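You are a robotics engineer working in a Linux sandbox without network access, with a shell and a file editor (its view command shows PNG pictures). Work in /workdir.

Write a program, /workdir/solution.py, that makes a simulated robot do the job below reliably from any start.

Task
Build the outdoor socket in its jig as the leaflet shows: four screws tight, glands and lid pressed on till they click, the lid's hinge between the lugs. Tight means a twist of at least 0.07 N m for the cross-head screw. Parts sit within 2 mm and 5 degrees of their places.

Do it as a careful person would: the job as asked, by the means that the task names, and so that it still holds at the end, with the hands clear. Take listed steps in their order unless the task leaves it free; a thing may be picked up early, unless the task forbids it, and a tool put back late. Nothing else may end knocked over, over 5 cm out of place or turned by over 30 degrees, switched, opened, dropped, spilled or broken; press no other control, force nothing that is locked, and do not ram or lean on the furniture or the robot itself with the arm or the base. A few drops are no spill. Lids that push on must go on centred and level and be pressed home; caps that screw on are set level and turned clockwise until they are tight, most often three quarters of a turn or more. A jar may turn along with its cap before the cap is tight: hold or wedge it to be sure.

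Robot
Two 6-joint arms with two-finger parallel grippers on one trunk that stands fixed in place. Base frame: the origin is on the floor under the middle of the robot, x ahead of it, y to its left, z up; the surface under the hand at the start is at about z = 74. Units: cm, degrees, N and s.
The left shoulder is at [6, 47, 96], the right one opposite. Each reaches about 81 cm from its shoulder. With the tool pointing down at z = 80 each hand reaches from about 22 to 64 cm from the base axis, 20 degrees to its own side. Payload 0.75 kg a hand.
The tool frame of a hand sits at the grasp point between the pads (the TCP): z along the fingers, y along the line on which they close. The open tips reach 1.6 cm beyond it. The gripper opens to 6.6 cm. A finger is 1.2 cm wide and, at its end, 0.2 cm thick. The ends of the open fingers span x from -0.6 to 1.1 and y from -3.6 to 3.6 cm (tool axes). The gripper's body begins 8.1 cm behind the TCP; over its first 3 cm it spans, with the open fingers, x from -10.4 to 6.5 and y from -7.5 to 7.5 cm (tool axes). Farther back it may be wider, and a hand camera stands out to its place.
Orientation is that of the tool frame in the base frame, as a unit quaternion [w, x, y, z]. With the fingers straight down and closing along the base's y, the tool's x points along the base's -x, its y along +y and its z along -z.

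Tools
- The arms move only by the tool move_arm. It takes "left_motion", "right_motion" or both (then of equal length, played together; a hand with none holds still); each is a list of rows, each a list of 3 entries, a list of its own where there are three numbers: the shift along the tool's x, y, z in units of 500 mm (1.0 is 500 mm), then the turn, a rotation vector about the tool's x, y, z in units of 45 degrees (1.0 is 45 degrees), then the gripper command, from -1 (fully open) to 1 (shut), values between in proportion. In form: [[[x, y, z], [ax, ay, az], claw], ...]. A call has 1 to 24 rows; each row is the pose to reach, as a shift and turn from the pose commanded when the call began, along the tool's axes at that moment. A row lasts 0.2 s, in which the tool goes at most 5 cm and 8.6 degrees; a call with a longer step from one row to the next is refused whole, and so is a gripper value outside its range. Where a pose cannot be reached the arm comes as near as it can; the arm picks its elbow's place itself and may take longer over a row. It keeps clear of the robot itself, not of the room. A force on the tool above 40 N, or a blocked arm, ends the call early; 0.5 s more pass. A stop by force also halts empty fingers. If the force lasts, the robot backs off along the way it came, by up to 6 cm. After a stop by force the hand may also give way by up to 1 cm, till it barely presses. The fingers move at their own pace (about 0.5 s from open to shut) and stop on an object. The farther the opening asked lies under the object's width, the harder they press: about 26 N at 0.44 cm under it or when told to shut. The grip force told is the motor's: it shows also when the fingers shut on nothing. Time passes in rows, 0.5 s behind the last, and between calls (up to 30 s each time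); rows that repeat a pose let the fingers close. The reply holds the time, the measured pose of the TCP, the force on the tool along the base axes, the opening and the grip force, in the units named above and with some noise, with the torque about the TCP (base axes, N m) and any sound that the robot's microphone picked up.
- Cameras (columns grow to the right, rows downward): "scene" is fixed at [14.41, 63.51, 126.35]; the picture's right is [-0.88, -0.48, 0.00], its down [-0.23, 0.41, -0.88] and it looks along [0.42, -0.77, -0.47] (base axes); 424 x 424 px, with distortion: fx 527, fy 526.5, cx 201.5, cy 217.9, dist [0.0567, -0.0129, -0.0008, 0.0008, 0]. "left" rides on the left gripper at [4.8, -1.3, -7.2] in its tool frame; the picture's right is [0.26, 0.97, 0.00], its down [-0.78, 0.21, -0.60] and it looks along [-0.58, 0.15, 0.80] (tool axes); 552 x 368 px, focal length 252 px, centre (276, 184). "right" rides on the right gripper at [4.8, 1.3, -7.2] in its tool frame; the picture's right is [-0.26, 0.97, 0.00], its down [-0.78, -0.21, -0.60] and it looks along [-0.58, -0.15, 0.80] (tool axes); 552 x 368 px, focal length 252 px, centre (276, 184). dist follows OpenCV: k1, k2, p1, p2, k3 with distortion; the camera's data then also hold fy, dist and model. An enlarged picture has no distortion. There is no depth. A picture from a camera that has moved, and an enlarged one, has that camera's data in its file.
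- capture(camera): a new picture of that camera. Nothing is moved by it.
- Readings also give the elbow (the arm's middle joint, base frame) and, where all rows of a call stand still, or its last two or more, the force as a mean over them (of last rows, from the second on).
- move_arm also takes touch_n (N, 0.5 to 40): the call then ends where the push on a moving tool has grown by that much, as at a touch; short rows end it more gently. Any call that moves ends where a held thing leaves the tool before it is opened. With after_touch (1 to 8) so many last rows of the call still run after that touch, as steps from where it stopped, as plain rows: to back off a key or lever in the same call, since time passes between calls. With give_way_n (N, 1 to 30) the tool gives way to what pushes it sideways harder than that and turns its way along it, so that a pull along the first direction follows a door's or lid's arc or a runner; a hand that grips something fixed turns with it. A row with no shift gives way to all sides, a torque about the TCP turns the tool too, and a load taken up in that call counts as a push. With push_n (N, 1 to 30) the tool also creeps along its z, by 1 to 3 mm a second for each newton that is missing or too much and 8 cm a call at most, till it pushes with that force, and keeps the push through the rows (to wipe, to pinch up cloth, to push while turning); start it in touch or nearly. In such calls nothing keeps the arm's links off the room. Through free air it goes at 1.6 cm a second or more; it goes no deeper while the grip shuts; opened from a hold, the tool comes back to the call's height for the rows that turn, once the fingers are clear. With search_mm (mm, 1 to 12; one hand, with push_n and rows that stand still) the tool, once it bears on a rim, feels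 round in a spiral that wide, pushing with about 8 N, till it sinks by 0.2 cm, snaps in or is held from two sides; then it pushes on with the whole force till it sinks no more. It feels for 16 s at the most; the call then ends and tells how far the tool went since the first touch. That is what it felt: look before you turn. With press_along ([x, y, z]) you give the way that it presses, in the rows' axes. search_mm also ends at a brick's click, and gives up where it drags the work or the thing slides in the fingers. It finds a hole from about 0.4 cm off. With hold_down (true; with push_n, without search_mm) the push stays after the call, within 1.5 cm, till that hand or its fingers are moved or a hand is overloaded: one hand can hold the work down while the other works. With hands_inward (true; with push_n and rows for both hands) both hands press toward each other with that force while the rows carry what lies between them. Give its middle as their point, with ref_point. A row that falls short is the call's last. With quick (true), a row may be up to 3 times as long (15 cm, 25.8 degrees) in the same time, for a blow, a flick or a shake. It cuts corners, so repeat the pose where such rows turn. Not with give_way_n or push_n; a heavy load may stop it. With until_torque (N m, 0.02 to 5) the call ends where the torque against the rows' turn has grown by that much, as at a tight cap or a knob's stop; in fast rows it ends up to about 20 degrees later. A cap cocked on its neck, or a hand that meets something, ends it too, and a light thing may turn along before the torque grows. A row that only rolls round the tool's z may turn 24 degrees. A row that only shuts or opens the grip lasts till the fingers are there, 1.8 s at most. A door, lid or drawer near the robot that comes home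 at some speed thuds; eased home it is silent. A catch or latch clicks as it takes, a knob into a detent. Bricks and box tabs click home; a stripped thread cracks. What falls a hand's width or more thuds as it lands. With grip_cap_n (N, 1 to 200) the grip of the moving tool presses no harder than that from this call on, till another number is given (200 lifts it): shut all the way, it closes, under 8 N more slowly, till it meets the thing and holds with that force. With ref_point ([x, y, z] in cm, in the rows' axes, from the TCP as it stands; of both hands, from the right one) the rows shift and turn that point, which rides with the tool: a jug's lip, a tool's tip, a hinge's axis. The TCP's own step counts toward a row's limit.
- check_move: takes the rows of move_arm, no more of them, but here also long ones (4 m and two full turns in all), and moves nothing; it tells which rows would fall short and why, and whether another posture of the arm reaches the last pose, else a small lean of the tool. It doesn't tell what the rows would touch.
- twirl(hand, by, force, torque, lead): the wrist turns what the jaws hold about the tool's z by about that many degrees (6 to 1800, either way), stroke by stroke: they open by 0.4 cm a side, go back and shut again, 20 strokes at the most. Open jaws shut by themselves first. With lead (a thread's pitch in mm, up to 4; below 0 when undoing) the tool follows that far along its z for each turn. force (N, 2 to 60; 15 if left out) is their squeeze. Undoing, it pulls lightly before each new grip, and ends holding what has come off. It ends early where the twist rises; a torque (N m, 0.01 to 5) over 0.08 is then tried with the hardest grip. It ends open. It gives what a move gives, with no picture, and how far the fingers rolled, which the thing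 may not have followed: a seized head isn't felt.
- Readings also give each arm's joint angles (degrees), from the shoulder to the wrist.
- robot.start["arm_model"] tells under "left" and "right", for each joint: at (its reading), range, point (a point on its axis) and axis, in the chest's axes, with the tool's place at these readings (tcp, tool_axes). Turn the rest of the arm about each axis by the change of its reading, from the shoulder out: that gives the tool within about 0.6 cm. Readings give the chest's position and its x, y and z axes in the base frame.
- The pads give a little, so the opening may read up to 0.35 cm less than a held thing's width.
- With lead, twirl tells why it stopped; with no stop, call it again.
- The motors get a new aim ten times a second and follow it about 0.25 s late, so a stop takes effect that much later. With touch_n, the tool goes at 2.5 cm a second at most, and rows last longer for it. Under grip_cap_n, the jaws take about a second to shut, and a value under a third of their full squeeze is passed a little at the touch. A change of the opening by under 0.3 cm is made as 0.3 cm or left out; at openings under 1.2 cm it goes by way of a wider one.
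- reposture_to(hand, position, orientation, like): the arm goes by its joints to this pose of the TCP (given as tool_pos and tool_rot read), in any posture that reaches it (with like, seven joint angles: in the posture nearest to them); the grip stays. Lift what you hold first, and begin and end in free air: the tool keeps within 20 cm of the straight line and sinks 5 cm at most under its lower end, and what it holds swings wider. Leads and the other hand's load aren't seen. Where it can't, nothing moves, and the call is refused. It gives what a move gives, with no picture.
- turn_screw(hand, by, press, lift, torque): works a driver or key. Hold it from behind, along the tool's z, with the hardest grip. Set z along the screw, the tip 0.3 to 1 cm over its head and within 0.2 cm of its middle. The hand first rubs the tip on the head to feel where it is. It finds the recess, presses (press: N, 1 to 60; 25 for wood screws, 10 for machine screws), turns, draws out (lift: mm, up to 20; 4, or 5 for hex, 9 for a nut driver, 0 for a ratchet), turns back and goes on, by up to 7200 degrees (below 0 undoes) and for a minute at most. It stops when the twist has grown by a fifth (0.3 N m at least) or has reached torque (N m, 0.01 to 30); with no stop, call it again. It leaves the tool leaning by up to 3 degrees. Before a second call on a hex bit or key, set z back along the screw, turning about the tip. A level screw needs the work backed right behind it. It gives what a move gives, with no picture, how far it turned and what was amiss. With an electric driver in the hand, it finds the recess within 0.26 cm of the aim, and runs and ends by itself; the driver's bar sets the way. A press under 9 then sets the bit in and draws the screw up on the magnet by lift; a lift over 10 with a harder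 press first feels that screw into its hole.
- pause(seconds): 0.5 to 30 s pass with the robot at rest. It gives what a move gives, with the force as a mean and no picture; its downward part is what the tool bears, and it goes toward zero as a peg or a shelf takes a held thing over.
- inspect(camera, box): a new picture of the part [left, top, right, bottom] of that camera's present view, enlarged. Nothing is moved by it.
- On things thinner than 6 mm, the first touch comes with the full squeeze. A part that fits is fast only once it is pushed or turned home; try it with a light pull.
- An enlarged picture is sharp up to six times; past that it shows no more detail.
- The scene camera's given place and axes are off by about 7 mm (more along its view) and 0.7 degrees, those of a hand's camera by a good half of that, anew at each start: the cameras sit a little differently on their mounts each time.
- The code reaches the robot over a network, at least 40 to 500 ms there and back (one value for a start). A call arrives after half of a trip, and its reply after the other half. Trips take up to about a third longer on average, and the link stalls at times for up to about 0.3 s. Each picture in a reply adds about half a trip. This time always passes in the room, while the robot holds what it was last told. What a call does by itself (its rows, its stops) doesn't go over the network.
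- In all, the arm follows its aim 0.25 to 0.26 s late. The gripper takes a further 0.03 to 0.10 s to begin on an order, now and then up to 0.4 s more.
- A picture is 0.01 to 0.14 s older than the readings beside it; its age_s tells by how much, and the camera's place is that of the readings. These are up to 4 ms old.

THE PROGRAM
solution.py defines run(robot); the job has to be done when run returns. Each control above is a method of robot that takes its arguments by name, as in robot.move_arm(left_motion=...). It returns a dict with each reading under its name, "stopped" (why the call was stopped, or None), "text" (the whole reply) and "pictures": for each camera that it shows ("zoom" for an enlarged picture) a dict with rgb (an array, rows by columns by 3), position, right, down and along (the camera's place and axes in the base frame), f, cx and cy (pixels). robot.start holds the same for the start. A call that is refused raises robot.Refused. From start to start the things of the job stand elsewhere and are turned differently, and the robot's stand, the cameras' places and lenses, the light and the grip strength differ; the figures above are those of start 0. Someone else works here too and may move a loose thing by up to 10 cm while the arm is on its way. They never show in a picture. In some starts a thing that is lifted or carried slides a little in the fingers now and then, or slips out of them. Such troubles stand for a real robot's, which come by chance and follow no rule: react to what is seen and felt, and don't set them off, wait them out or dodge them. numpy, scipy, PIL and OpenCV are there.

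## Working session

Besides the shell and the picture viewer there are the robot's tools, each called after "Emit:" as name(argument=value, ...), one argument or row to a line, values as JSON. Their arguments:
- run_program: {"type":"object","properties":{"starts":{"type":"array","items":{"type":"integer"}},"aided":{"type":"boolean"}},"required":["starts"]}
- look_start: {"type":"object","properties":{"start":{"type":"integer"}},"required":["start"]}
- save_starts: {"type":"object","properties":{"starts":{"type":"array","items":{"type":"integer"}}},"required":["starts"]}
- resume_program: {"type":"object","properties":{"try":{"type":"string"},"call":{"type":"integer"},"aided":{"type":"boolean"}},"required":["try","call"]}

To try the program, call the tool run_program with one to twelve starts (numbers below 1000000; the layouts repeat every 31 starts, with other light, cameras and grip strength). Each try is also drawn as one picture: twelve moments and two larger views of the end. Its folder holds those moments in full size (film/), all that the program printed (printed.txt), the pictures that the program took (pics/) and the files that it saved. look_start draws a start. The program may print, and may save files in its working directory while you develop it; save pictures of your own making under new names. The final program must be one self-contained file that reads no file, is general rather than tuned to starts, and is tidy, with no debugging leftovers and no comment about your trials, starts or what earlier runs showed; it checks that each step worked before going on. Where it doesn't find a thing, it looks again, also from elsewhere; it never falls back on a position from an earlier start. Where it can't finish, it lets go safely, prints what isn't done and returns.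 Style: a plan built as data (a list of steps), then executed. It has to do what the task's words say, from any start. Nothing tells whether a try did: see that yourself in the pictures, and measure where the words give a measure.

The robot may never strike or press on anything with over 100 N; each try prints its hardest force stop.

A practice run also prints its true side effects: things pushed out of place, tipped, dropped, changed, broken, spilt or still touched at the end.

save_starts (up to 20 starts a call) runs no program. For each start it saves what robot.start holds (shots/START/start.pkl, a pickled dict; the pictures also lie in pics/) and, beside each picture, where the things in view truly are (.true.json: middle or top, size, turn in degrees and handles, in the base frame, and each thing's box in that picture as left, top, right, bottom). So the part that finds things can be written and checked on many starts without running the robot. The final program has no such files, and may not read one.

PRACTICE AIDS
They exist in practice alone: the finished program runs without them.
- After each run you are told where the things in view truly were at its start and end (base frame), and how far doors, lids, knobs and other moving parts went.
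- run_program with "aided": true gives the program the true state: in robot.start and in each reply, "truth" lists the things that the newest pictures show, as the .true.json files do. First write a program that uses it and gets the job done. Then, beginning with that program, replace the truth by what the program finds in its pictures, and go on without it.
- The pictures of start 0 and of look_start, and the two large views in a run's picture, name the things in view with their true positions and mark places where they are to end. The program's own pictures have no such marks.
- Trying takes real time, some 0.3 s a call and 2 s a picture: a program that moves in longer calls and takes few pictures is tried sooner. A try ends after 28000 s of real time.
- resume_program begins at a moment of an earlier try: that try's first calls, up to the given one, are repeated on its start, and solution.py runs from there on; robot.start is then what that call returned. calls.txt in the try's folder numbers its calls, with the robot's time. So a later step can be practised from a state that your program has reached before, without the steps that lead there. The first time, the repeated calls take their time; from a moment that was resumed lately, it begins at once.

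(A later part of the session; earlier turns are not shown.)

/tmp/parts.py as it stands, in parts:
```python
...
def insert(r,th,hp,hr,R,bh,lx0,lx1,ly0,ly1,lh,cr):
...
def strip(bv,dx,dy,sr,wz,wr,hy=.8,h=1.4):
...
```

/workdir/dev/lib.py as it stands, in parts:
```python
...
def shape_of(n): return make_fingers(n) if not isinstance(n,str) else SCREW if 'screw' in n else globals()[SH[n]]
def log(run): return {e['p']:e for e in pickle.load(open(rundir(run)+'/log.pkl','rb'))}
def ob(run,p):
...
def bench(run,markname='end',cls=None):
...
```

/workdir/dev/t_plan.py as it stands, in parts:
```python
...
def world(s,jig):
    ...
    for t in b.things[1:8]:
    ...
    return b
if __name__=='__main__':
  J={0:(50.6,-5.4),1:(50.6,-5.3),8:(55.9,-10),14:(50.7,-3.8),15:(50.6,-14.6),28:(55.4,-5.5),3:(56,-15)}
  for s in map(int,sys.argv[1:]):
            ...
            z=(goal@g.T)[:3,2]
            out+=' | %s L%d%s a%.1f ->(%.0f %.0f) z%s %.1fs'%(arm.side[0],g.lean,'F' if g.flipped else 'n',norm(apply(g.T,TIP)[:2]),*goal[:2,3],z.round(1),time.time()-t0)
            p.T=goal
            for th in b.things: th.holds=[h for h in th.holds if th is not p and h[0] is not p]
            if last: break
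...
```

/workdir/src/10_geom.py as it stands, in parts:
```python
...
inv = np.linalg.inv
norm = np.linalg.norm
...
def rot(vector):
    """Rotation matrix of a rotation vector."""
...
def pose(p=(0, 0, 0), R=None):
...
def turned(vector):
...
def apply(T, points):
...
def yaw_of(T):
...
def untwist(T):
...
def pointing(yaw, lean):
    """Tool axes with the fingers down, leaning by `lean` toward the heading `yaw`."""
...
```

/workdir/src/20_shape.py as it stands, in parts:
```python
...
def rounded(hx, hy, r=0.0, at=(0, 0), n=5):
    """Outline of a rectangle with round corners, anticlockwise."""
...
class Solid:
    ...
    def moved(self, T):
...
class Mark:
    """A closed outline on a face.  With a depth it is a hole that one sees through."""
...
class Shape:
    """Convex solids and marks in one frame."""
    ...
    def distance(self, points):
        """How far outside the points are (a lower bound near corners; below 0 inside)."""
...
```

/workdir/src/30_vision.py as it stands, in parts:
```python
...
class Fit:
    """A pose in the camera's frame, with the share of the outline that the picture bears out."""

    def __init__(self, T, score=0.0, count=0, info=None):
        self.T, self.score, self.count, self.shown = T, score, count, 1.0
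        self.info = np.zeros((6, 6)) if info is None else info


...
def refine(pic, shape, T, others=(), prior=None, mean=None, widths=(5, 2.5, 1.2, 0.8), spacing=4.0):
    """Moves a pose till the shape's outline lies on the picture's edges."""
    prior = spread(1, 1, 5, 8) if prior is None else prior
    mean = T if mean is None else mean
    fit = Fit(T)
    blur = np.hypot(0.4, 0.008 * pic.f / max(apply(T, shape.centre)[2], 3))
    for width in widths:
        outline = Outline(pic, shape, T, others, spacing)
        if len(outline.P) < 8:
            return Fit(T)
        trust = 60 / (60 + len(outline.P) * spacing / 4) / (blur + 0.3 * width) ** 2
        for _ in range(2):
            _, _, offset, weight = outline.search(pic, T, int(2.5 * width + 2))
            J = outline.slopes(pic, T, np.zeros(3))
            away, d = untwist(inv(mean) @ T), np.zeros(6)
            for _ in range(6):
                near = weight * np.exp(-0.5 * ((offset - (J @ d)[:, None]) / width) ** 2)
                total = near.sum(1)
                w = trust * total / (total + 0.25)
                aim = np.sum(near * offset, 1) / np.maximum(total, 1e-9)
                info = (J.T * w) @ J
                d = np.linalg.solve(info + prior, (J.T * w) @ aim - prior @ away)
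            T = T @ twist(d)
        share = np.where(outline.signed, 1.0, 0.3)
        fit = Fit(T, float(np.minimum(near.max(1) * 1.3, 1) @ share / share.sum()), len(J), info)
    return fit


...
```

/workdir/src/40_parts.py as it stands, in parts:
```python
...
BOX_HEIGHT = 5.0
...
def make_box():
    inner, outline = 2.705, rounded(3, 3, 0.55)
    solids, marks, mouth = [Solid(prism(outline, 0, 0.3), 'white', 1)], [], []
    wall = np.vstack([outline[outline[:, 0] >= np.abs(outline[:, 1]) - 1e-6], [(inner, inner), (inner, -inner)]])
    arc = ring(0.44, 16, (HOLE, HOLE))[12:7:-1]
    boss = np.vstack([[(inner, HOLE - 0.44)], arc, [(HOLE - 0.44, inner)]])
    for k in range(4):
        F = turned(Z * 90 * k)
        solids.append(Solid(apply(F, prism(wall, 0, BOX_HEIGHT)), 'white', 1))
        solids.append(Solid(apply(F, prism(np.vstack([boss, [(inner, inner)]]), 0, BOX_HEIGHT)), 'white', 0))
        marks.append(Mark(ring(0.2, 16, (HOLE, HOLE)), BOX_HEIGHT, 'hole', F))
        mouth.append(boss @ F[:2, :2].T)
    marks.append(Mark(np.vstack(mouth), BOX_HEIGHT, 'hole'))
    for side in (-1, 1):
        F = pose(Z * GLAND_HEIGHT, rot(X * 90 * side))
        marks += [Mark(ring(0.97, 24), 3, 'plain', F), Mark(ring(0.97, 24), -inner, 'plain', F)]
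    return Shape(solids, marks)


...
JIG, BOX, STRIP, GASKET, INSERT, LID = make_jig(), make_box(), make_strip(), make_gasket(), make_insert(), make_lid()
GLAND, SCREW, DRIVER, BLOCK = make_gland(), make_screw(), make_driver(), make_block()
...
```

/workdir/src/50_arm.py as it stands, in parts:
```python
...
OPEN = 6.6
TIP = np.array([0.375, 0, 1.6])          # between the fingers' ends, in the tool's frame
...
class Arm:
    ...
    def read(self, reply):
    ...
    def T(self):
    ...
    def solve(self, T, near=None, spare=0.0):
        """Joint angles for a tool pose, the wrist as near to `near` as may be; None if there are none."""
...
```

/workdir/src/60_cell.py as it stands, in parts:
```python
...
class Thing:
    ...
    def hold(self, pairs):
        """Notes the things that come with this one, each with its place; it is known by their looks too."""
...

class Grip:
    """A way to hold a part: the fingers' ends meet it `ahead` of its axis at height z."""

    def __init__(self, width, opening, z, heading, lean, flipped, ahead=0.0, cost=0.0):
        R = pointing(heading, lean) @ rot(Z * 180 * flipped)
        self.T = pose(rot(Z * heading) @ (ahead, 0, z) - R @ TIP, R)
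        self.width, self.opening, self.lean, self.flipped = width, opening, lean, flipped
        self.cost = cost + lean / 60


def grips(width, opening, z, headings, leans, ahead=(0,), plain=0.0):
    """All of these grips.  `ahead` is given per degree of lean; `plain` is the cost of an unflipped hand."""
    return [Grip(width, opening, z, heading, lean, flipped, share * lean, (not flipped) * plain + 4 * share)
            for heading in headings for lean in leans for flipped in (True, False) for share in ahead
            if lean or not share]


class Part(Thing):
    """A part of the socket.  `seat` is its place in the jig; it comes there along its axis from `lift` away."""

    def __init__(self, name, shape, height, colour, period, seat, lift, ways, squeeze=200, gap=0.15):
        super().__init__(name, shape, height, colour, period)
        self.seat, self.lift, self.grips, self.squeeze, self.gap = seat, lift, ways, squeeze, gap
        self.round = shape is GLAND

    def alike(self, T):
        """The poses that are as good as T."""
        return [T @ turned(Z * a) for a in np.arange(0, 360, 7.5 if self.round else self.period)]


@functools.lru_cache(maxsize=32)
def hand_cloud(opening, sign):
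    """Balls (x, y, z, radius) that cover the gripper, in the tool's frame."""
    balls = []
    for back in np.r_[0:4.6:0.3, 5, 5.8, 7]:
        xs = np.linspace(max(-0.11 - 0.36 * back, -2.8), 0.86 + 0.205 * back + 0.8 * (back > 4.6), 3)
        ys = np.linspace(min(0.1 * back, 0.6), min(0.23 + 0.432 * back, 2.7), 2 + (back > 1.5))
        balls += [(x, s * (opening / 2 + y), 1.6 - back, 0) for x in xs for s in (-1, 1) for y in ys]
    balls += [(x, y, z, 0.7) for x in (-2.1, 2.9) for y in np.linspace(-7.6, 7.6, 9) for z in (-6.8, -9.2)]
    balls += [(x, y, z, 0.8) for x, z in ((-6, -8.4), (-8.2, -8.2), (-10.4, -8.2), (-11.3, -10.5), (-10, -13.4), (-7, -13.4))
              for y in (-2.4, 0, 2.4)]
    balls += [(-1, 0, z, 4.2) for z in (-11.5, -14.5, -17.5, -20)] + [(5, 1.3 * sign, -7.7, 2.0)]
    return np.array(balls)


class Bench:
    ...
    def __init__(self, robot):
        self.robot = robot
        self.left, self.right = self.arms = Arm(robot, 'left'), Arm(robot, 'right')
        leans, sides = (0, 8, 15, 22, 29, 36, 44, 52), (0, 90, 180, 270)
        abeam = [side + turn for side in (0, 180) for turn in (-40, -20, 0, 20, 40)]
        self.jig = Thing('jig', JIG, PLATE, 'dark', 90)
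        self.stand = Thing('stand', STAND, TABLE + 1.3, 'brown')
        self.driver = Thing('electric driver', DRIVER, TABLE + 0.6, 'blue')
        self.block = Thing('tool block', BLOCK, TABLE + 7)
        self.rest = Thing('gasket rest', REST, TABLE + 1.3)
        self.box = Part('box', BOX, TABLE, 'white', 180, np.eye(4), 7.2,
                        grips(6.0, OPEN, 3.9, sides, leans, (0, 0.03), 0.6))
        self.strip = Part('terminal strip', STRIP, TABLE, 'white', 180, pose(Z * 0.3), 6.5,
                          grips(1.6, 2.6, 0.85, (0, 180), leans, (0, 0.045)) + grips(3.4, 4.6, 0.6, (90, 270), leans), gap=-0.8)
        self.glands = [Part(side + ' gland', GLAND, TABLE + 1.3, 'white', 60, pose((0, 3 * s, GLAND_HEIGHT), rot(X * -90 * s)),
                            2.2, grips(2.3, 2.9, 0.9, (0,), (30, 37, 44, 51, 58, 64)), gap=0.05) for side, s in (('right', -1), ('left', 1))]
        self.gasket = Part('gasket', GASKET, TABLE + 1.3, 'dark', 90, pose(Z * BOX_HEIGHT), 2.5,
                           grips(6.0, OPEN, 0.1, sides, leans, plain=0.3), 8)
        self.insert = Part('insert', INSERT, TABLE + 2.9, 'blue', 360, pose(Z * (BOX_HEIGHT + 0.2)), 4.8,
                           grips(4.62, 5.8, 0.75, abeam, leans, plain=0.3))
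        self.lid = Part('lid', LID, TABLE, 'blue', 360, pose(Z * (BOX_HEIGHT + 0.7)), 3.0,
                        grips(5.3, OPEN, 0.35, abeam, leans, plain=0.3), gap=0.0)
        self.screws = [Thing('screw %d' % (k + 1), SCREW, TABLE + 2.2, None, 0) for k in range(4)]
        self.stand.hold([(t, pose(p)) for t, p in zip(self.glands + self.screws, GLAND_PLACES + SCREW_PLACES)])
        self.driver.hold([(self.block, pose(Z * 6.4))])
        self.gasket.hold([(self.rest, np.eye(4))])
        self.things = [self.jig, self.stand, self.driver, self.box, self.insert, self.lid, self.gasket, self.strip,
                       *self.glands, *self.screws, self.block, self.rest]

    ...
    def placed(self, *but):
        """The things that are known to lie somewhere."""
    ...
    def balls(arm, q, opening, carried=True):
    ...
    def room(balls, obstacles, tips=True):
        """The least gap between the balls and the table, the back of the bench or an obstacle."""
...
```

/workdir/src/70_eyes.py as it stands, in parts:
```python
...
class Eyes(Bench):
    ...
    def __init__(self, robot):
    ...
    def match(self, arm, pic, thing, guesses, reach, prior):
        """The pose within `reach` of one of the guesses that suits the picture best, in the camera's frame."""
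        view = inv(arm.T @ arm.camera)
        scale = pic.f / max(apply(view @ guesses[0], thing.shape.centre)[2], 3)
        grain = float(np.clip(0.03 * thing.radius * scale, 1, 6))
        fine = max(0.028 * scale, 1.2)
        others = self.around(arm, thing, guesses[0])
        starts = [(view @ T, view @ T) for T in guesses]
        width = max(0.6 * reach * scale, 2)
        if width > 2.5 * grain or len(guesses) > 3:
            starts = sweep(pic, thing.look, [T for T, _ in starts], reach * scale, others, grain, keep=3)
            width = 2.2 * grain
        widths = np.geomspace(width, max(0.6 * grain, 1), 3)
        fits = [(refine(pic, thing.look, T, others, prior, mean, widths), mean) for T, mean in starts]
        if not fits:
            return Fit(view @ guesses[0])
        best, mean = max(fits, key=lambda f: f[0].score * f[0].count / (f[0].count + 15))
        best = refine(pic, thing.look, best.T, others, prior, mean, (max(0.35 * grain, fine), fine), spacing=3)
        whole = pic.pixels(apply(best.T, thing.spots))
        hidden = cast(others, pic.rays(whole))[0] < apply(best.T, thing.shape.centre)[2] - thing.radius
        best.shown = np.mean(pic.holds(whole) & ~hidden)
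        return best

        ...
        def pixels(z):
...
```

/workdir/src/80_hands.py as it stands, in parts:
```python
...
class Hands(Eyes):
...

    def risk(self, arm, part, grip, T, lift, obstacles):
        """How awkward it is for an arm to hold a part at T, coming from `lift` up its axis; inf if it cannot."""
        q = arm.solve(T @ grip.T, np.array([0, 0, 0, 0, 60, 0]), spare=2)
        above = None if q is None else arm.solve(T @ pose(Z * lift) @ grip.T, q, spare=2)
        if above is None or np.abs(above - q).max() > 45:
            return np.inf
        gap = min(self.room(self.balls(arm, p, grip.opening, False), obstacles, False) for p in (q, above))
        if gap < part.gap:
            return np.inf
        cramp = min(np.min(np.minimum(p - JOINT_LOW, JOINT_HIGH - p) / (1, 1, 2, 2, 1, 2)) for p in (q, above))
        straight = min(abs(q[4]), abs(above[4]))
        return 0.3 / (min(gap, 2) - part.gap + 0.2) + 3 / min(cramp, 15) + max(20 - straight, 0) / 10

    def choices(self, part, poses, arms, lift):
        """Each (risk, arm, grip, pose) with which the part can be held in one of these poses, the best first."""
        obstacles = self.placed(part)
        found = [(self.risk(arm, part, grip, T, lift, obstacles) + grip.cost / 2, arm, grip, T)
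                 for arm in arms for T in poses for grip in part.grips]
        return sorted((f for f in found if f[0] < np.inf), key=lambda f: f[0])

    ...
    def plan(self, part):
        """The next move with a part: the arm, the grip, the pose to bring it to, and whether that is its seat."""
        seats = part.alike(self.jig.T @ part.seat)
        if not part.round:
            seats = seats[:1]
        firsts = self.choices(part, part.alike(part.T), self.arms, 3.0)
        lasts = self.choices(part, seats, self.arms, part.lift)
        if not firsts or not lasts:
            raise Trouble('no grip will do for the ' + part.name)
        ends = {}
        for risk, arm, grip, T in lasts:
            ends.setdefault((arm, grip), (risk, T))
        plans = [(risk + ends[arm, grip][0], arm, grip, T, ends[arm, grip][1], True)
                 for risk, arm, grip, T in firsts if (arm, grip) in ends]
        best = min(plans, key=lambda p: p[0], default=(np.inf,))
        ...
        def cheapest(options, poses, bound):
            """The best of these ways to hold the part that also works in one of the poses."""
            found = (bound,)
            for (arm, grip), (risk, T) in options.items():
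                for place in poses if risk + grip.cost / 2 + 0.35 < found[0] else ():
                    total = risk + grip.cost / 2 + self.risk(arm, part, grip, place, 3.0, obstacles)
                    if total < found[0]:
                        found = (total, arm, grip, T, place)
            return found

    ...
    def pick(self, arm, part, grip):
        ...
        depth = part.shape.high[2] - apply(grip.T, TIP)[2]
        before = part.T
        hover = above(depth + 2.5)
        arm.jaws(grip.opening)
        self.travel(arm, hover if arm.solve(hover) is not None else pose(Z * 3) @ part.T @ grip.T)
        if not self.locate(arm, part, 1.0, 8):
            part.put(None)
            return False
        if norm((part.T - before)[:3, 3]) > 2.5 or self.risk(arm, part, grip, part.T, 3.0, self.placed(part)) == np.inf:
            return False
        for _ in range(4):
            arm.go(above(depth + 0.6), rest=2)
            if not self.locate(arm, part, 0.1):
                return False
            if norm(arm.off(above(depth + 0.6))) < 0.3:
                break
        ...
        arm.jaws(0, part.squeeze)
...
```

Emit:
resume_program(
  try="021_start0",
  call=149,
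  aided=true,
)

```text
start 0: the program ran to its end; ended at 241 s after 24 calls; force stops 0; side effects: os strip is still touched; os box is still touched; picture: runs/022_start0/film.png
truly, at the start (base frame, cm): large socket box middle [32.4, -10.4, 76.5], turned 174.0 degrees; terminal strip middle [47.1, 7.4, 74.7], turned 89.0 degrees; large gasket middle [38.7, 15.2, 75.4], turned -66.0 degrees; large socket insert middle [61.3, -7.1, 76.2], turned -1.0 degrees; large cable gland middle [45.4, -25.1, 75.5], turned 67.0 degrees; large cable gland middle [42.5, -31.7, 75.5], turned 67.0 degrees; cross-head screw middle [42.2, -21.8, 75.2], turned 67.0 degrees; cross-head screw middle [40.8, -25.1, 75.2], turned 67.0 degrees; cross-head screw middle [39.4, -28.4, 75.2], turned 67.0 degrees; cross-head screw middle [37.9, -31.7, 75.2], turned 67.0 degrees; large socket lid middle [54.3, 13.6, 74.6], turned -57.0 degrees; gasket rest middle [38.7, 15.2, 74.6], turned -66.0 degrees; electric cross screwdriver middle [60.5, -20.0, 89.9], turned -97.0 degrees; cross screwdriver middle [59.6, -28.3, 84.1], turned -97.0 degrees; screw stand middle [42.1, -27.7, 74.6], turned -113.0 degrees; way bar (green end pushed in: it drives in; red: o middle [60.0, -19.9, 84.8], slid to 0.5 (shut -0.5, open 0.5)
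truly, at the end (base frame, cm): large socket box middle [50.4, -5.0, 77.9], turned 180.0 degrees; terminal strip middle [50.6, -4.9, 77.9], turned 0.0 degrees; large gasket middle [38.7, 15.2, 75.4], turned -66.0 degrees; large socket insert middle [61.3, -7.1, 76.2], turned -1.0 degrees; large cable gland middle [42.5, -31.7, 75.5], turned 67.0 degrees; cross-head screw middle [40.8, -25.1, 75.2], turned 67.0 degrees; cross-head screw middle [39.4, -28.4, 75.2], turned 67.0 degrees; large socket lid middle [54.3, 13.6, 74.6], turned -57.0 degrees; electric cross screwdriver shaft middle [60.6, -20.0, 79.5], turned to -0.0 degrees (shut 0.0, open 360.0); electric cross screwdriver middle [60.5, -20.0, 89.9], turned -97.0 degrees; tool block middle [60.1, -24.2, 77.5], turned -97.0 degrees; gasket rest middle [38.7, 15.2, 74.6], turned -66.0 degrees; screw stand middle [42.1, -27.7, 74.6], turned -113.0 degrees; outdoor socket leaflet middle [79.2, -4.0, 87.3], turned -84.0 degrees; spring clip middle [45.4, 47.8, 77.7], turned -90.0 degrees; pillar thumb nut middle [45.4, 52.2, 76.7], turned 90.0 degrees
truly, parts that move: way bar (green end pushed in: it drives in; red: o slides from -5 (shut) to 5 (open) mm: 5 at the start, 5 to 5 on the way, 5 at the end; electric cross screwdriver shaft turns from 0 (shut) to 360 (open) degrees: -0 at the start, -0 to -0 on the way, -0 at the end
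  [150 p1] r sees terminal strip 0.94 n454 reach 0.2 d [-0.   -0.    0.02] [0.  0.1 0.1]
  [151 p2] r sees box 0.63 n416 reach 0.2 d [-0.07  0.15 -0.04] [-0.1 -0.1 -0. ]
  line up [-0.11  0.1   2.15] [0.3 0.4 0.3]
[154] settle (array([-0.34, -0.12, -0.33]), array([-0.6 ,  0.68, -0.01]))
  [155 p3] r sees terminal strip 0.95 n459 reach 0.2 d [ 0. -0.  0.] [-0.1 -0.   0.1]
  [156 p4] r sees box 0.71 n511 reach 0.3 d [ 0.02 -0.03  0.03] [0.1 0.  0. ]
  line up [-0.37 -0.09 -0.36] [-0.7  0.6  0. ]
[158] settle (array([-0.02, -0.02, -0.06]), array([-0.31,  0.03,  0.41]))
  [159 p5] r sees terminal strip 0.93 n458 reach 0.2 d [-0.  0. -0.] [ 0.1  0.1 -0. ]
  [160 p6] r sees box 0.68 n494 reach 0.1 d [ 0.    0.02 -0.01] [ 0. -0.  0.]
  line up [-0.02 -0.04 -0.05] [-0.3  0.2  0.4]
  TRUTH terminal strip [50.4, -5.0, 80.9] yaw 90.0 tilt 2
  [161 p7] r sees terminal strip 0.94 n457 reach 0.2 d [-0.  0. -0.] [0. 0. 0.]
  [162 p8] r sees box 0.67 n496 reach 0.1 d [0.   0.01 0.01] [ 0.  -0.1 -0. ]
  line up [-0.02 -0.05  2.64] [-0.2  0.3  0.4]
[163] settle (array([0.03, 0.  , 0.1 ]), array([-0.04,  0.06, -0.37]))
  [164 p9] r sees terminal strip 0.92 n443 reach 0.2 d [-0.    0.01 -0.04] [ 0.1 -0.1  0.1]
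  [165 p10] r sees box 0.71 n485 reach 0.2 d [ 0.03 -0.05 -0.04] [-0.   0.   0.1]
  line up [-0.    0.06  0.1 ] [ 0.1 -0.  -0.4]
  TRUTH terminal strip [50.4, -4.9, 78.4] yaw 90.0 tilt 1
MARK stripin call 165 clock 232.6
   feel left 1.70 short 1.75 [-0.02  0.03  1.75] [0.8 0.4 1. ]
   feel left 1.50 short 1.73 [-0.01  0.03  1.73] [ 0.1 -1.   1.2]
   feel left 1.30 short 1.60 [0.04 0.06 1.6 ] [-0.4 -1.5  2.2]
   feel left 1.10 short 1.55 [0.08 0.06 1.55] [-0.7 -2.3  3.3]
   feel left 0.90 short 1.44 [0.17 0.12 1.44] [ 1.  -0.4  2.4]
   feel left 0.70 short 1.41 [0.2  0.13 1.41] [-1.8 -3.2  5.8]
  [172 p11] r sees terminal strip 0.81 n448 reach 0.2 d [-0.    0.    0.02] [ 0.2  0.1 -0.1]
  [173 p12] r sees box 0.69 n467 reach 0.1 d [-0.08 -0.02 -0.01] [ 0.1 -0.  -0.3]
  TRUTH terminal strip [50.6, -4.9, 77.9] yaw 90.0 tilt 1
MARK end call 173 clock 240.5
```

```bash
cd /workdir; export OMP_NUM_THREADS=1 OPENBLAS_NUM_THREADS=1; python3 dev/v.py 022 2 1 10r 12r; cat > /tmp/t.py <<'E'
import sys; sys.path.insert(0,'/workdir/dev')
from lib import *
b=bench('022'); a=b.right; print(untwist(a.grip)); T=inv(b.jig.T)@a.T; print(apply(T,TIP), T[:3,:3])
B=b.balls(a,a.q,a.width,False); P=apply(inv(b.box.T),B[:,:3]); d=BOX.distance(P)-B[:,3]; i=np.argsort(d)[:6]; print(np.c_[P[i],d[i],apply(inv(a.T),B[i,:3])])
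E
python3 /tmp/t.py
```

```text
[  0.05    0.004   2.414 178.188   0.437  22.482]
[0.383 0.142 2.601] [[ 0.967  0.005  0.255]
 [ 0.001 -1.     0.015]
 [ 0.255 -0.014 -0.967]]
[[-1.884 -2.181  5.069  0.069 -1.19   2.276 -1.4  ]
 [-1.726  2.246  4.869  0.13  -1.082 -2.146 -1.1  ]
 [-1.908  2.371  5.133  0.133 -1.19  -2.276 -1.4  ]
 [-1.704 -2.047  4.808  0.191 -1.082  2.146 -1.1  ]
 [-1.905  1.758  5.125  0.225 -1.19  -1.663 -1.4  ]
 [-2.064 -2.315  5.329  0.329 -1.298  2.406 -1.7  ]]
```

View /tmp/a.png

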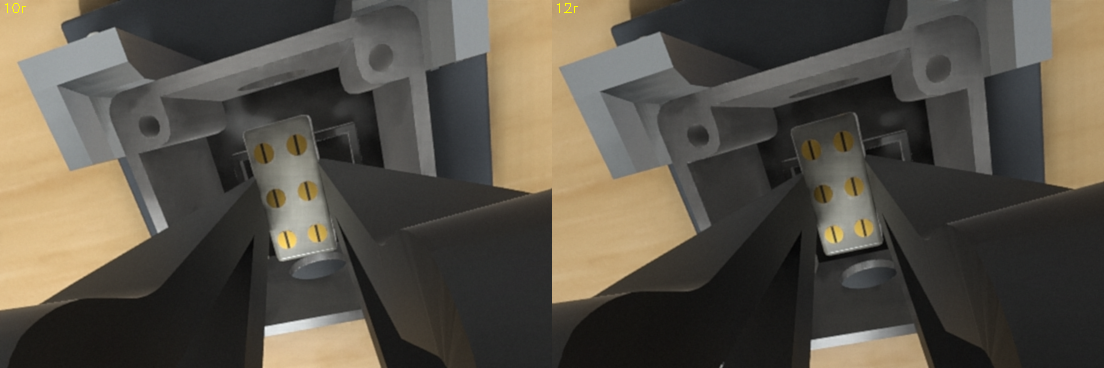

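```bash
cd /workdir; export OMP_NUM_THREADS=1 OPENBLAS_NUM_THREADS=1; python3 - <<'E'
import sys; sys.path.insert(0,'dev'); from ed import sub
sub('30_vision.py','''    def __init__(self, T, score=0.0, count=0, info=None):
        self.T, self.score, self.count, self.shown = T, score, count, 1.0
''','''    def __init__(self, T, score=0.0, count=0, info=None, evidence=-np.inf):
        self.T, self.score, self.count, self.shown, self.evidence = T, score, count, 1.0, evidence
''')
sub('30_vision.py','''        share = np.where(outline.signed, 1.0, 0.3)
        fit = Fit(T, float(np.minimum(near.max(1) * 1.3, 1) @ share / share.sum()), len(J), info)''',
'''        share, borne = np.where(outline.signed, 1.0, 0.3), np.minimum(near.max(1) * 1.3, 1)
        fit = Fit(T, float(borne @ share / share.sum()), len(J), info, np.sum(borne - 0.35))''')
sub('40_parts.py',"""    marks.append(Mark(np.vstack(mouth), BOX_HEIGHT, 'hole'))
""","""    marks += [Mark(np.vstack(mouth), BOX_HEIGHT, 'hole'), Mark(rounded(1.78, 0.88), 0.56, 'plain')]
""")
sub('70_eyes.py',"""        whole = pic.pixels(apply(best.T, thing.spots))
""","""        if len(guesses) > 1 and best.score > 0.4:
            quarters = [best.T @ turned(Z * a) for a in range(0, thing.period, 90)]
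            best = max([refine(pic, thing.look, T, others, prior, T, (2 * fine, fine), 3) for T in quarters],
                       key=lambda f: f.evidence, default=best)
        whole = pic.pixels(apply(best.T, thing.spots))
""")
E
cat > /tmp/t.py <<'E'
import sys; sys.path.insert(0,'/workdir/dev')
from lib import *
for run in ('019','020','021'):
  L=log(run)
  for p,e in L.items():
    if e['name'] in('box','insert','lid') and e['score']>.6 and e['reach']>.9 or (e['name']=='box' and p in(27,29,31,37)):
        pic,T,oth=ob(run,p); sh=shape_of(e['name']); fine=max(.028*pic.f/T[2,3],1.2)
        fs=[refine(pic,sh,T@turned(Z*a),oth,e['prior'],None,(2*fine,fine),3) for a in range(0,180 if e['name']=='box' else 360,90)]
        print(run,p,e['name'],[(round(yaw_of(e['cam']@f.T)),round(f.score,2),f.count,round(f.evidence)) for f in fs])
E
python3 /tmp/t.py
```

```text
020 5 box [(84, 0.92, 885, 449), (174, 0.92, 890, 425)]
020 14 lid [(34, 0.89, 202, 108), (123, 0.51, 203, 33), (-146, 0.84, 203, 98), (-60, 0.49, 209, 30)]
020 29 insert [(89, 0.86, 240, 113), (179, 0.73, 233, 92), (-91, 0.78, 213, 91), (-1, 0.68, 236, 83)]
020 30 box [(85, 0.95, 551, 298), (175, 0.94, 541, 272)]
020 31 box [(85, 0.88, 880, 429), (175, 0.85, 893, 366)]
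021 6 box [(-6, 0.92, 890, 430), (84, 0.93, 884, 455)]
021 7 insert [(89, 0.9, 562, 290), (179, 0.84, 562, 247), (-91, 0.78, 542, 226), (-1, 0.76, 529, 220)]
021 16 lid [(34, 0.89, 206, 110), (124, 0.51, 210, 33), (-146, 0.84, 206, 100), (-56, 0.5, 213, 32)]
021 26 box [(-5, 0.92, 600, 294), (85, 0.93, 607, 318)]
021 27 box [(-5, 0.8, 883, 322), (85, 0.82, 908, 395)]
021 29 box [(-5, 0.68, 910, 239), (85, 0.71, 929, 324)]
021 31 box [(0, 0.59, 942, 169), (90, 0.63, 959, 274)]
021 37 box [(0, 0.69, 810, 222), (90, 0.71, 825, 279)]
```

```bash
cd /workdir; export OMP_NUM_THREADS=1 OPENBLAS_NUM_THREADS=1; python3 - <<'E'
import sys; sys.path.insert(0,'dev'); from ed import sub
s=open('src/60_cell.py').read()
i=s.index('class Grip:'); j=s.index('@functools.lru_cache(maxsize=32)')
s=s[:i]+'''class Grip:
    """A way to hold a part: the fingers' ends meet it `ahead` of its axis at height z.

    The fingers come with `opening`.  At the seat they let go with `loose`, from `drop` above it.
    """

    def __init__(self, width, opening, z, heading, lean, flipped, ahead, cost):
        R = pointing(heading, lean) @ rot(Z * 180 * flipped)
        self.T = pose(rot(Z * heading) @ (ahead, 0, z) - R @ TIP, R)
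        self.width, self.opening, self.lean, self.flipped = width, opening, lean, flipped
        self.loose, self.drop = opening, 0.0
        self.cost = cost + lean / 60 + 0.12 * ahead


def grips(width, opening, z, headings, leans, aheads=(0,), plain=0.0):
    """All of these grips.  `plain` is the cost of a hand whose camera is on the robot's side."""
    return [Grip(width, opening, z, heading, lean, flipped, ahead, (not flipped) * plain)
            for heading in headings for lean in leans for flipped in (True, False) for ahead in aheads
            if ahead <= lean / 10]


class Part(Thing):
    """A part of the socket.  `seat` is its place in the jig; it comes there along its axis from `lift` away."""

    def __init__(self, name, shape, height, colour, period, seat, lift, ways, squeeze=200, gap=0.15):
        super().__init__(name, shape, height, colour, period)
        self.seat, self.lift, self.grips, self.squeeze, self.gap = seat, lift, ways, squeeze, gap
        self.round = shape is GLAND

    def alike(self, T):
        """The poses that are as good as T."""
        return [T @ turned(Z * a) for a in np.arange(0, 360, 7.5 if self.round else self.period)]

    def ease(self, play, drops=(0.0,)):
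        """Has the fingers open by no more than `play` at the seat, and stop where they still keep off the box."""
        for grip in self.grips:
            grip.loose = grip.width + play
            cloud = apply(grip.T, hand_cloud(grip.loose, 1)[:, :3])
            grip.drop = next((d for d in drops if BOX.distance(apply(self.seat, cloud + Z * d)).min() > 0.12), drops[-1])


'''+s[j:]
open('src/60_cell.py','w').write(s)
sub('60_cell.py',"grips(6.0, OPEN, 3.9, sides, leans, (0, 0.03), 0.6))","grips(6.0, OPEN, 3.9, sides, leans, (0, 0.8), 0.6))")
sub('60_cell.py',"grips(1.6, 2.6, 0.85, (0, 180), leans, (0, 0.045)) + grips(3.4, 4.6, 0.6, (90, 270), leans), gap=-0.8)",
 "grips(1.6, 2.8, 1.05, (0, 180), leans, (0, 0.7, 1.1)) + grips(3.4, 4.6, 0.6, (90, 270), leans), gap=0.1)")
sub('60_cell.py',"        self.screws = [","        self.strip.ease(0.25, np.arange(0, 4, 0.1))\n        for gland in self.glands:\n            gland.ease(0.35)\n        self.screws = [")
sub('80_hands.py','''    def risk(self, arm, part, grip, T, lift, obstacles):
        """How awkward it is for an arm to hold a part at T, coming from `lift` up its axis; inf if it cannot."""
        q = arm.solve(T @ grip.T, np.array([0, 0, 0, 0, 60, 0]), spare=2)
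''','''    def risk(self, arm, part, grip, T, obstacles, seated=False):
        """How awkward it is for an arm to hold a part at T, coming down its axis; inf if it cannot."""
        drop, lift, opening = (grip.drop, part.lift, grip.loose) if seated else (0, 3.0, grip.opening)
        q = arm.solve(T @ pose(Z * drop) @ grip.T, np.array([0, 0, 0, 0, 60, 0]), spare=2)
''')
sub('80_hands.py',"self.balls(arm, p, grip.opening, False), obstacles, False) for p in (q, above))","self.balls(arm, p, opening, False), obstacles, False) for p in (q, above))")
sub('80_hands.py',"+ max(20 - straight, 0) / 10\n","+ max(20 - straight, 0) / 10 + 2 * drop ** 2\n")
sub('80_hands.py',"def choices(self, part, poses, arms, lift):","def choices(self, part, poses, seated=False):")
sub('80_hands.py',"""(self.risk(arm, part, grip, T, lift, obstacles) + grip.cost / 2, arm, grip, T)
                 for arm in arms for""","""(self.risk(arm, part, grip, T, obstacles, seated) + grip.cost / 2, arm, grip, T)
                 for arm in self.arms for""")
sub('80_hands.py',"self.choices(part, part.alike(part.T), self.arms, 3.0)","self.choices(part, part.alike(part.T))")
sub('80_hands.py',"self.choices(part, seats, self.arms, part.lift)","self.choices(part, seats, True)")
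sub('80_hands.py',"self.risk(arm, part, grip, place, 3.0, obstacles)","self.risk(arm, part, grip, place, obstacles)")
sub('80_hands.py',"""        if norm((part.T - before)[:3, 3]) > 2.5 or self.risk(arm, part, grip, part.T, 3.0, self.placed(part)) == np.inf:
            return False""","""        moved = untwist(inv(before) @ part.T)
        if norm(moved[:3]) > 2.5 or abs(moved[5]) > 20 or self.risk(arm, part, grip, part.T, self.placed(part)) == np.inf:
            return False""")
sub('/workdir/dev/t_plan.py',"' | %s L%d%s a%.1f ->","' | %s L%d%s a%.1f d%.1f ->")
sub('/workdir/dev/t_plan.py',"norm(apply(g.T,TIP)[:2]),","norm(apply(g.T,TIP)[:2]),g.drop,")
sub('/workdir/dev/t_plan.py',"J={0:(50.6,-5.4),1:(50.6,-5.3),8:(55.9,-10),14:(50.7,-3.8),15:(50.6,-14.6),28:(55.4,-5.5),3:(56,-15)}","J={s:(50.4,-5) for s in range(31)}; J.update({3:(55.4,-10),8:(55.4,-10),9:(50.4,-15),15:(50.4,-15),30:(50.4,-15),11:(50.4,-10),25:(55.4,-5),28:(55.4,-5)})")
sub('/workdir/dev/t_plan.py',"th.holds=[h for h in th.holds if th is not p and h[0] is not p]","th.hold([h for h in th.holds if th is not p and h[0] is not p])")
E
cat > /tmp/t.py <<'E'
import sys; sys.path.insert(0,'/workdir/dev')
from t_plan import *
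b=world(0,(50.4,-5))
for g in b.strip.grips[:40]: print(g.lean,g.flipped,apply(g.T,TIP).round(1),round(g.drop,1))
E
python3 /tmp/t.py; python3 dev/t_plan.py 0 8 15 28
```

```text
0 True [0.  0.  1.1] 0.2
0 False [0.  0.  1.1] 0.2
8 True [0.  0.  1.1] 1.3
8 True [0.7 0.  1.1] 0.5
8 False [0. 0. 1.] 0.4
8 False [0.7 0.  1. ] 0.9
15 True [0. 0. 1.] 1.9
15 True [0.7 0.  1. ] 1.1
15 True [1.1 0.  1. ] 0.8
15 False [0. 0. 1.] 1.2
15 False [0.7 0.  1. ] 0.7
15 False [1.1 0.  1. ] 1.2
22 True [0. 0. 1.] 2.3
22 True [0.7 0.  1. ] 1.6
22 True [1.1 0.  1. ] 1.1
22 False [0. 0. 1.] 2.0
22 False [0.7 0.  1. ] 0.9
22 False [1.1 0.  1. ] 0.9
29 True [0.  0.  1.1] 2.6
29 True [0.7 0.  1.1] 2.2
29 True [1.1 0.  1.1] 1.7
29 False [0. 0. 1.] 2.4
29 False [0.7 0.  1. ] 1.5
29 False [1.1 0.  1. ] 1.3
36 True [0.  0.  1.1] 3.0
36 True [0.7 0.  1.1] 2.7
36 True [1.1 0.  1.1] 2.3
36 False [0. 0. 1.] 2.7
36 False [0.7 0.  1. ] 2.0
36 False [1.1 0.  1. ] 1.8
44 True [0. 0. 1.] 3.3
44 True [0.7 0.  1. ] 3.0
44 True [1.1 0.  1. ] 2.9
44 False [0.  0.  1.1] 2.9
44 False [0.7 0.  1.1] 2.6
44 False [1.1 0.  1.1] 2.4
52 True [0. 0. 1.] 3.6
52 True [0.7 0.  1. ] 3.4
52 True [1.1 0.  1. ] 3.3
52 False [0. 0. 1.] 3.4
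start 0 (50.4, -5)
  box             | r L15F a0.8 d0.0 ->(50 -5) z[ 0.3  0.  -1. ] 0.4s
  terminal strip  | l L0F a0.0 d2.8 ->(32 0) z[ 0.  0. -1.] 0.4s | r L15F a0.7 d1.1 ->(50 -5) z[ 0.3  0.  -1. ] 0.4s
  right gland     | r L37F a0.0 d0.0 ->(50 -8) z[ 0.3  0.8 -0.5] 0.8s
  left gland      | r L30F a0.0 d0.0 ->(29 -3) z[ 0.5 -0.  -0.9] 0.8s | l L30F a0.0 d0.0 ->(50 -2) z[ 0.  -0.9 -0.5] 0.8s
  gasket          | l L0F a0.0 d0.0 ->(29 0) z[ 0.  0. -1.] 0.4s | r L15F a0.0 d0.0 ->(50 -5) z[ 0.3  0.  -1. ] 0.4s
  insert         no grip will do for the insert
  lid             | l L29F a0.0 d0.0 ->(50 -5) z[ 0.4 -0.3 -0.9] 0.2s
start 8 (55.4, -10)
  box             | l L0F a0.0 d0.0 ->(29 0) z[ 0.  0. -1.] 0.4s | r L15F a0.8 d0.0 ->(55 -10) z[ 0.3  0.  -1. ] 0.4s
  terminal strip  | r L15F a0.7 d1.1 ->(55 -10) z[ 0.3 -0.  -1. ] 0.4s
  right gland     | r L37F a0.0 d0.0 ->(55 -13) z[ 0.4  0.8 -0.5] 0.8s
  left gland     no grip will do for the left gland
  gasket          | l L0F a0.0 d0.0 ->(29 0) z[ 0.  0. -1.] 0.4s | r L15F a0.0 d0.0 ->(55 -10) z[ 0.3  0.  -1. ] 0.4s
  insert          | r L36F a0.0 d0.0 ->(55 -10) z[ 0.6  0.  -0.8] 0.2s
  lid             | l L22F a0.0 d0.0 ->(32 0) z[-0.3 -0.2 -0.9] 0.3s | r L15F a0.0 d0.0 ->(55 -10) z[ 0.3  0.  -1. ] 0.3s
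start 15 (50.4, -15)
  box             | r L0F a0.0 d0.0 ->(50 -15) z[ 0.  0. -1.] 0.4s
  terminal strip  | l L36n a0.0 d2.7 ->(35 0) z[ 0.6 -0.  -0.8] 0.3s | r L8n a0.7 d0.9 ->(50 -15) z[ 0.1  0.  -1. ] 0.4s
  right gland    no grip will do for the right gland
  left gland      | r L30F a0.0 d0.0 ->(29 -3) z[ 0.5 -0.  -0.9] 0.7s | l L37F a0.0 d0.0 ->(50 -12) z[ 0.3 -0.8 -0.5] 0.7s
  gasket          | l L0F a0.0 d0.0 ->(32 0) z[ 0.  0. -1.] 0.5s | r L0F a0.0 d0.0 ->(50 -15) z[ 0.  0. -1.] 0.4s
  insert          | l L15F a0.0 d0.0 ->(32 0) z[ 0.2  0.2 -1. ] 0.4s | r L0F a0.0 d0.0 ->(50 -15) z[ 0.  0. -1.] 0.4s
  lid             | l L0F a0.0 d0.0 ->(32 0) z[ 0.  0. -1.] 0.6s | r L0F a0.0 d0.0 ->(50 -15) z[ 0.  0. -1.] 0.4s
start 28 (55.4, -5)
  box             | l L0F a0.0 d0.0 ->(29 3) z[ 0.  0. -1.] 0.4s | r L29n a0.8 d0.0 ->(55 -5) z[ 0.5  0.  -0.9] 0.4s
  terminal strip  | l L0n a0.0 d0.2 ->(35 0) z[ 0.  0. -1.] 0.3s | r L29n a0.7 d1.5 ->(55 -5) z[ 0.5 -0.  -0.9] 0.3s
  right gland     | r L37F a0.0 d0.0 ->(55 -8) z[ 0.2  0.8 -0.6] 0.7s
  left gland      | r L30F a0.0 d0.0 ->(35 0) z[ 0.5  0.  -0.9] 0.6s | l L30F a0.0 d0.0 ->(55 -2) z[ 0.2 -0.9 -0.4] 0.7s
  gasket          | l L0F a0.0 d0.0 ->(35 -0) z[ 0.  0. -1.] 0.3s | r L29F a0.0 d0.0 ->(55 -5) z[ 0.5 -0.  -0.9] 0.3s
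  insert          | l L44F a0.0 d0.0 ->(32 -0) z[ 0.7 -0.1 -0.7] 0.2s | r L22F a0.0 d0.0 ->(55 -5) z[ 0.4  0.1 -0.9] 0.3s
  lid             | l L44n a0.0 d0.0 ->(55 -5) z[ 0.7 -0.2 -0.7] 0.3s
```

```bash
cd /workdir; export OMP_NUM_THREADS=1 OPENBLAS_NUM_THREADS=1; cat >> dev/lib.py <<'E'
def why(b,part,poses,seated,arms=None,show=25):
    rows=[]
    for arm in arms or b.arms:
      for T in poses:
        for g in part.grips:
            drop,lift,op=(g.drop,part.lift,g.loose) if seated else (0,3.,g.opening)
            q=arm.solve(T@pose(Z*drop)@g.T,np.array([0,0,0,0,60,0]),spare=2)
            if q is None: continue
            ab=arm.solve(T@pose(Z*lift)@g.T,q,spare=2)
            B=b.balls(arm,q,op,False); gaps={t.name:round(float(b.room(B,[t],False)),2) for t in b.placed(part)}; gaps['table']=round(float(b.room(B,[],False)),2)
            k=min(gaps,key=gaps.get)
            if gaps[k]>=gaps['table']: k='table/back'
            rows.append((min(gaps.values()),arm.side[0],g.lean,'F' if g.flipped else 'n',(T@g.T)[:3,2].round(2),(T@g.T)[:3,1].round(2),k,q.round(0),None if ab is None else round(np.abs(ab-q).max())))
    for r in sorted(rows,key=lambda r:-r[0])[:show]: print(*r)
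E
cat > /tmp/t.py <<'E'
import sys; sys.path.insert(0,'/workdir/dev')
from t_plan import *
def upto(s,J,n):
    b=world(s,J)
    for p in (b.box,b.strip,*b.glands,b.gasket,b.insert,b.lid)[:n]:
        p.T=b.jig.T@p.seat
        for th in b.things: th.hold([h for h in th.holds if th is not p and h[0] is not p])
    return b
if __name__=='__main__':
  b=upto(0,(50.4,-5),5); why(b,b.insert,[b.insert.T],False,show=12)
  print(); b=upto(8,(55.4,-10),3); p=b.glands[1]; why(b,p,p.alike(b.jig.T@p.seat),True,show=12)
  print(); b=upto(15,(50.4,-15),2); p=b.glands[0]; why(b,p,p.alike(b.jig.T@p.seat),True,show=12); print(b.stand.T[:3,3],b.driver.T[:3,3])
E
cp /tmp/t.py dev/t_why.py; python3 /tmp/t.py
```

```text
-0.02 r 29 F [ 0.32  0.37 -0.87] [ 0.75 -0.66  0.  ] electric driver [ 33. -18.  35.  11.  45. 159.] 3
-0.03 r 29 n [ 0.32  0.37 -0.87] [-0.75  0.66  0.  ] electric driver [ 34. -16.  31.  10.  47. -20.] 3
-0.13 r 36 F [ 0.39  0.44 -0.81] [ 0.75 -0.66  0.  ] electric driver [ 33. -22.  47.  18.  32. 151.] 3
-0.17 r 36 n [ 0.39  0.44 -0.81] [-0.75  0.66  0.  ] electric driver [ 33. -21.  44.  17.  34. -28.] 3
-0.69 r 44 F [ 0.46  0.52 -0.72] [ 0.75 -0.66  0.  ] electric driver [ 32. -24.  56.  37.  20. 132.] 5
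-0.7 r 44 n [ 0.46  0.52 -0.72] [-0.75  0.66  0.  ] electric driver [ 32. -24.  54.  34.  21. -45.] 4
-1.18 r 52 n [ 0.52  0.59 -0.62] [-0.75  0.66  0.  ] tool block [ 32. -25.  61.  77.  14. -87.] 11
-1.41 r 52 F [ 0.52  0.59 -0.62] [ 0.75 -0.66  0.  ] tool block [ 31. -25.  62.  82.  14.  87.] 12
-2.53 r 44 n [ 0.25  0.65 -0.72] [-0.93  0.36  0.  ] electric driver [ 28. -18.  42.  46.  40. -71.] 3
-2.59 r 36 F [ 0.21  0.55 -0.81] [ 0.93 -0.36  0.  ] electric driver [ 29. -16.  35.  31.  47. 123.] 3
-2.64 r 52 n [ 0.28  0.74 -0.62] [-0.93  0.36  0.  ] electric driver [ 26. -19.  49.  65.  36. -90.] 4
-2.67 r 36 n [ 0.21  0.55 -0.81] [-0.93  0.36  0.  ] electric driver [ 29. -15.  32.  30.  48. -55.] 3

0.05 l 37 F [ 0.23 -0.8  -0.56] [0.92 0.   0.38] insert [-39. -12.  37. -66.  31. 110.] 8
0.01 l 44 F [ 0.35 -0.72 -0.6 ] [0.87 0.   0.5 ] jig [-42. -15.  42. -56.  21. 106.] 11
0.01 l 44 F [ 0.27 -0.72 -0.64] [0.92 0.   0.38] jig [-41. -13.  34. -47.  30.  92.] 9
-0.0 l 51 F [ 0.55 -0.63 -0.55] [0.71 0.   0.71] jig [-47. -18.  50. -52.   2. 111.] 107
-0.03 l 37 F [ 0.3  -0.8  -0.52] [0.87 0.   0.5 ] insert [-40. -14.  43. -77.  25. 128.] 9
-0.07 l 51 F [ 0.47 -0.63 -0.62] [0.79 0.   0.61] jig [-46. -17.  45. -30.  12.  85.] 18
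-0.1 l 51 F [ 0.39 -0.63 -0.67] [0.87 0.   0.5 ] jig [-44. -15.  39. -28.  22.  79.] 10
-0.1 l 51 F [ 0.3  -0.63 -0.72] [0.92 0.   0.38] jig [-43. -12.  30. -28.  33.  73.] 9
-0.14 l 58 F [ 0.67 -0.53 -0.52] [0.61 0.   0.79] jig [-50. -17.  50.  97.  10. -35.] 23
-0.14 l 58 F [ 0.6  -0.53 -0.6 ] [0.71 0.   0.71] jig [-49. -17.  46.  37.  10.  21.] 13
-0.14 l 58 F [ 0.52 -0.53 -0.67] [0.79 0.   0.61] jig [-48. -16.  40.   5.  18.  49.] 8
-0.14 l 64 n [ 0.55 -0.44 -0.71] [-0.79  0.   -0.61] jig [ -49.  -15.   37.   17.   25. -143.] 9

0.08 r 44 n [ 0.35  0.72 -0.6 ] [0.87 0.   0.5 ] jig [ 18. -40.  99. 106.  37.   0.] 3
0.01 r 44 F [ 0.35  0.72 -0.6 ] [-0.87 -0.   -0.5 ] jig [ 19. -41.  99. -74. -36.   1.] 3
-0.01 r 58 n [-0.    0.53 -0.85] [ 1. -0. -0.] jig [ 20. -37.  77.  43.  47.  81.] 3
-0.02 r 51 n [ 0.3   0.63 -0.72] [0.92 0.   0.38] jig [ 20. -42.  95.  86.  29.  26.] 3
-0.02 r 51 n [ 0.39  0.63 -0.67] [0.87 0.   0.5 ] jig [ 21. -43. 100. 106.  27.   3.] 3
-0.02 r 51 n [ 0.47  0.63 -0.62] [0.79 0.   0.61] jig [ 23. -42. 103. 126.  30. -21.] 3
-0.02 r 58 n [ 0.52  0.53 -0.67] [0.79 0.   0.61] jig [ 26. -44. 104. -44. -21. 154.] 3
-0.02 r 58 n [ 0.6   0.53 -0.6 ] [0.71 0.   0.71] jig [ 27. -43. 107. -24. -28. 131.] 4
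-0.04 r 58 n [ 0.22  0.53 -0.82] [0.97 0.   0.26] jig [ 22. -43.  90.  57.  29.  60.] 4
-0.06 r 64 n [-0.    0.44 -0.9 ] [ 1. -0. -0.] jig [ 22. -38.  75.  33.  47.  91.] 3
-0.06 r 58 n [ 0.42  0.53 -0.73] [0.87 0.   0.5 ] jig [ 25. -45. 100. 104.  18.   8.] 3
-0.07 r 58 F [-0.    0.53 -0.85] [-1. -0.  0.] jig [ 21. -38.  77.  42.  47. -98.] 3
[ 38.2 -32.4  75.3] [ 58.1 -29.1  74.6]
```

```bash
cd /workdir; export OMP_NUM_THREADS=1 OPENBLAS_NUM_THREADS=1; python3 - <<'E'
import sys; sys.path.insert(0,'dev'); from ed import sub
sub('60_cell.py',"""    balls += [(x, y, z, 0.7) for x in (-2.1, 2.9) for y in np.linspace(-7.6, 7.6, 9) for z in (-6.8, -9.2)]
    balls += [(x, y, z, 0.8) for x, z in ((-6, -8.4), (-8.2, -8.2), (-10.4, -8.2), (-11.3, -10.5), (-10, -13.4), (-7, -13.4))
              for y in (-2.4, 0, 2.4)]""","""    balls += [(x, y, z, 0.8) for x in (-1.6, 2.4) for y in np.linspace(-7, 7, 11) for z in (-7.4, -8.8)]
    balls += [(x, y, z, 1.0) for x, z in ((-6, -8.9), (-7.9, -8.9), (-9.7, -8.9), (-10.6, -10.6), (-10, -12.8), (-7, -12.8))
              for y in (-2, 0, 2)]""")
sub('60_cell.py',"""        abeam = [side + turn for side in (0, 180) for turn in (-40, -20, 0, 20, 40)]
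""","""        around = range(0, 360, 10)
""")
sub('60_cell.py',"grips(4.62, 5.8, 0.75, abeam, leans, plain=0.3))","past(INSERT.solids[3:], grips(4.62, 5.8, 0.75, around, leans, plain=0.3)))")
sub('60_cell.py',"grips(5.3, OPEN, 0.35, abeam, leans, plain=0.3), gap=0.0)","past(LID.solids[1:], grips(5.3, OPEN, 0.35, around, leans, plain=0.3)), gap=0.0)")
sub('60_cell.py','''class Part(Thing):''','''def past(solids, ways):
    """The grips whose fingers keep off these solids of the part while they shut."""
    shape = Shape(solids)
    return [g for g in ways if all(shape.distance(apply(g.T, hand_cloud(opening, 1)[:, :3])).min() > 0.3
                                   for opening in (g.width, (g.width + g.opening) / 2, g.opening))]


class Part(Thing):''')
E
cat > /tmp/t.py <<'E'
import sys; sys.path.insert(0,'/workdir/dev')
from t_why import *
b=upto(0,(50.4,-5),5)
for p in b.insert,b.lid:
    for L in (0,15,29,44): print(p.name,L,sorted(round(np.degrees(np.arctan2(-g.T[0,1],g.T[1,1]))) for g in p.grips if g.lean==L and not g.flipped))
E
python3 /tmp/t.py; python3 dev/t_plan.py $(seq 0 30) > /tmp/plan.txt; grep -c . /tmp/plan.txt; grep -B7 "no " /tmp/plan.txt | grep -E "start|no "
```

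```text
insert 0 [-170, -160, -150, -140, -90, -40, -30, -20, -10, 0, 10, 20, 30, 40, 90, 140, 150, 160, 170, 180]
insert 15 [-170, -160, -150, -40, -30, -20, -10, 0, 10, 20, 30, 40, 150, 160, 170, 180]
insert 29 [-170, -160, -40, -30, -20, -10, 0, 10, 20, 30, 40, 160, 170, 180]
insert 44 [-170, -160, -40, -30, -20, -10, 0, 10, 20, 30, 40, 160, 170, 180]
lid 0 [-170, -160, -150, -140, -130, -40, -30, -20, -10, 0, 10, 20, 30, 40, 130, 140, 150, 160, 170, 180]
lid 15 [-170, -160, -150, -140, -50, -40, -30, -20, -10, 0, 10, 20, 30, 40, 50, 140, 150, 160, 170, 180]
lid 29 [-170, -160, -150, -140, -40, -30, -20, -10, 0, 10, 20, 30, 40, 140, 150, 160, 170, 180]
lid 44 [-170, -160, -150, -30, -20, -10, 0, 10, 20, 30, 150, 160, 170, 180]
248
start 2 (50.4, -5)
  insert         no grip will do for the insert
start 3 (55.4, -10)
  insert         no grip will do for the insert
start 7 (50.4, -5)
  insert         no grip will do for the insert
start 8 (55.4, -10)
  left gland     no grip will do for the left gland
start 9 (50.4, -15)
  lid            no grip will do for the lid
start 10 (50.4, -5)
  terminal strip no grip will do for the terminal strip
start 16 (50.4, -5)
  insert         no grip will do for the insert
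start 19 (50.4, -5)
  lid            no grip will do for the lid
start 23 (50.4, -5)
  insert         no grip will do for the insert
start 25 (55.4, -5)
  lid            no grip will do for the lid
start 27 (50.4, -5)
  terminal strip no grip will do for the terminal strip
start 29 (50.4, -5)
  terminal strip no grip will do for the terminal strip
start 30 (50.4, -15)
  terminal strip no grip will do for the terminal strip
```

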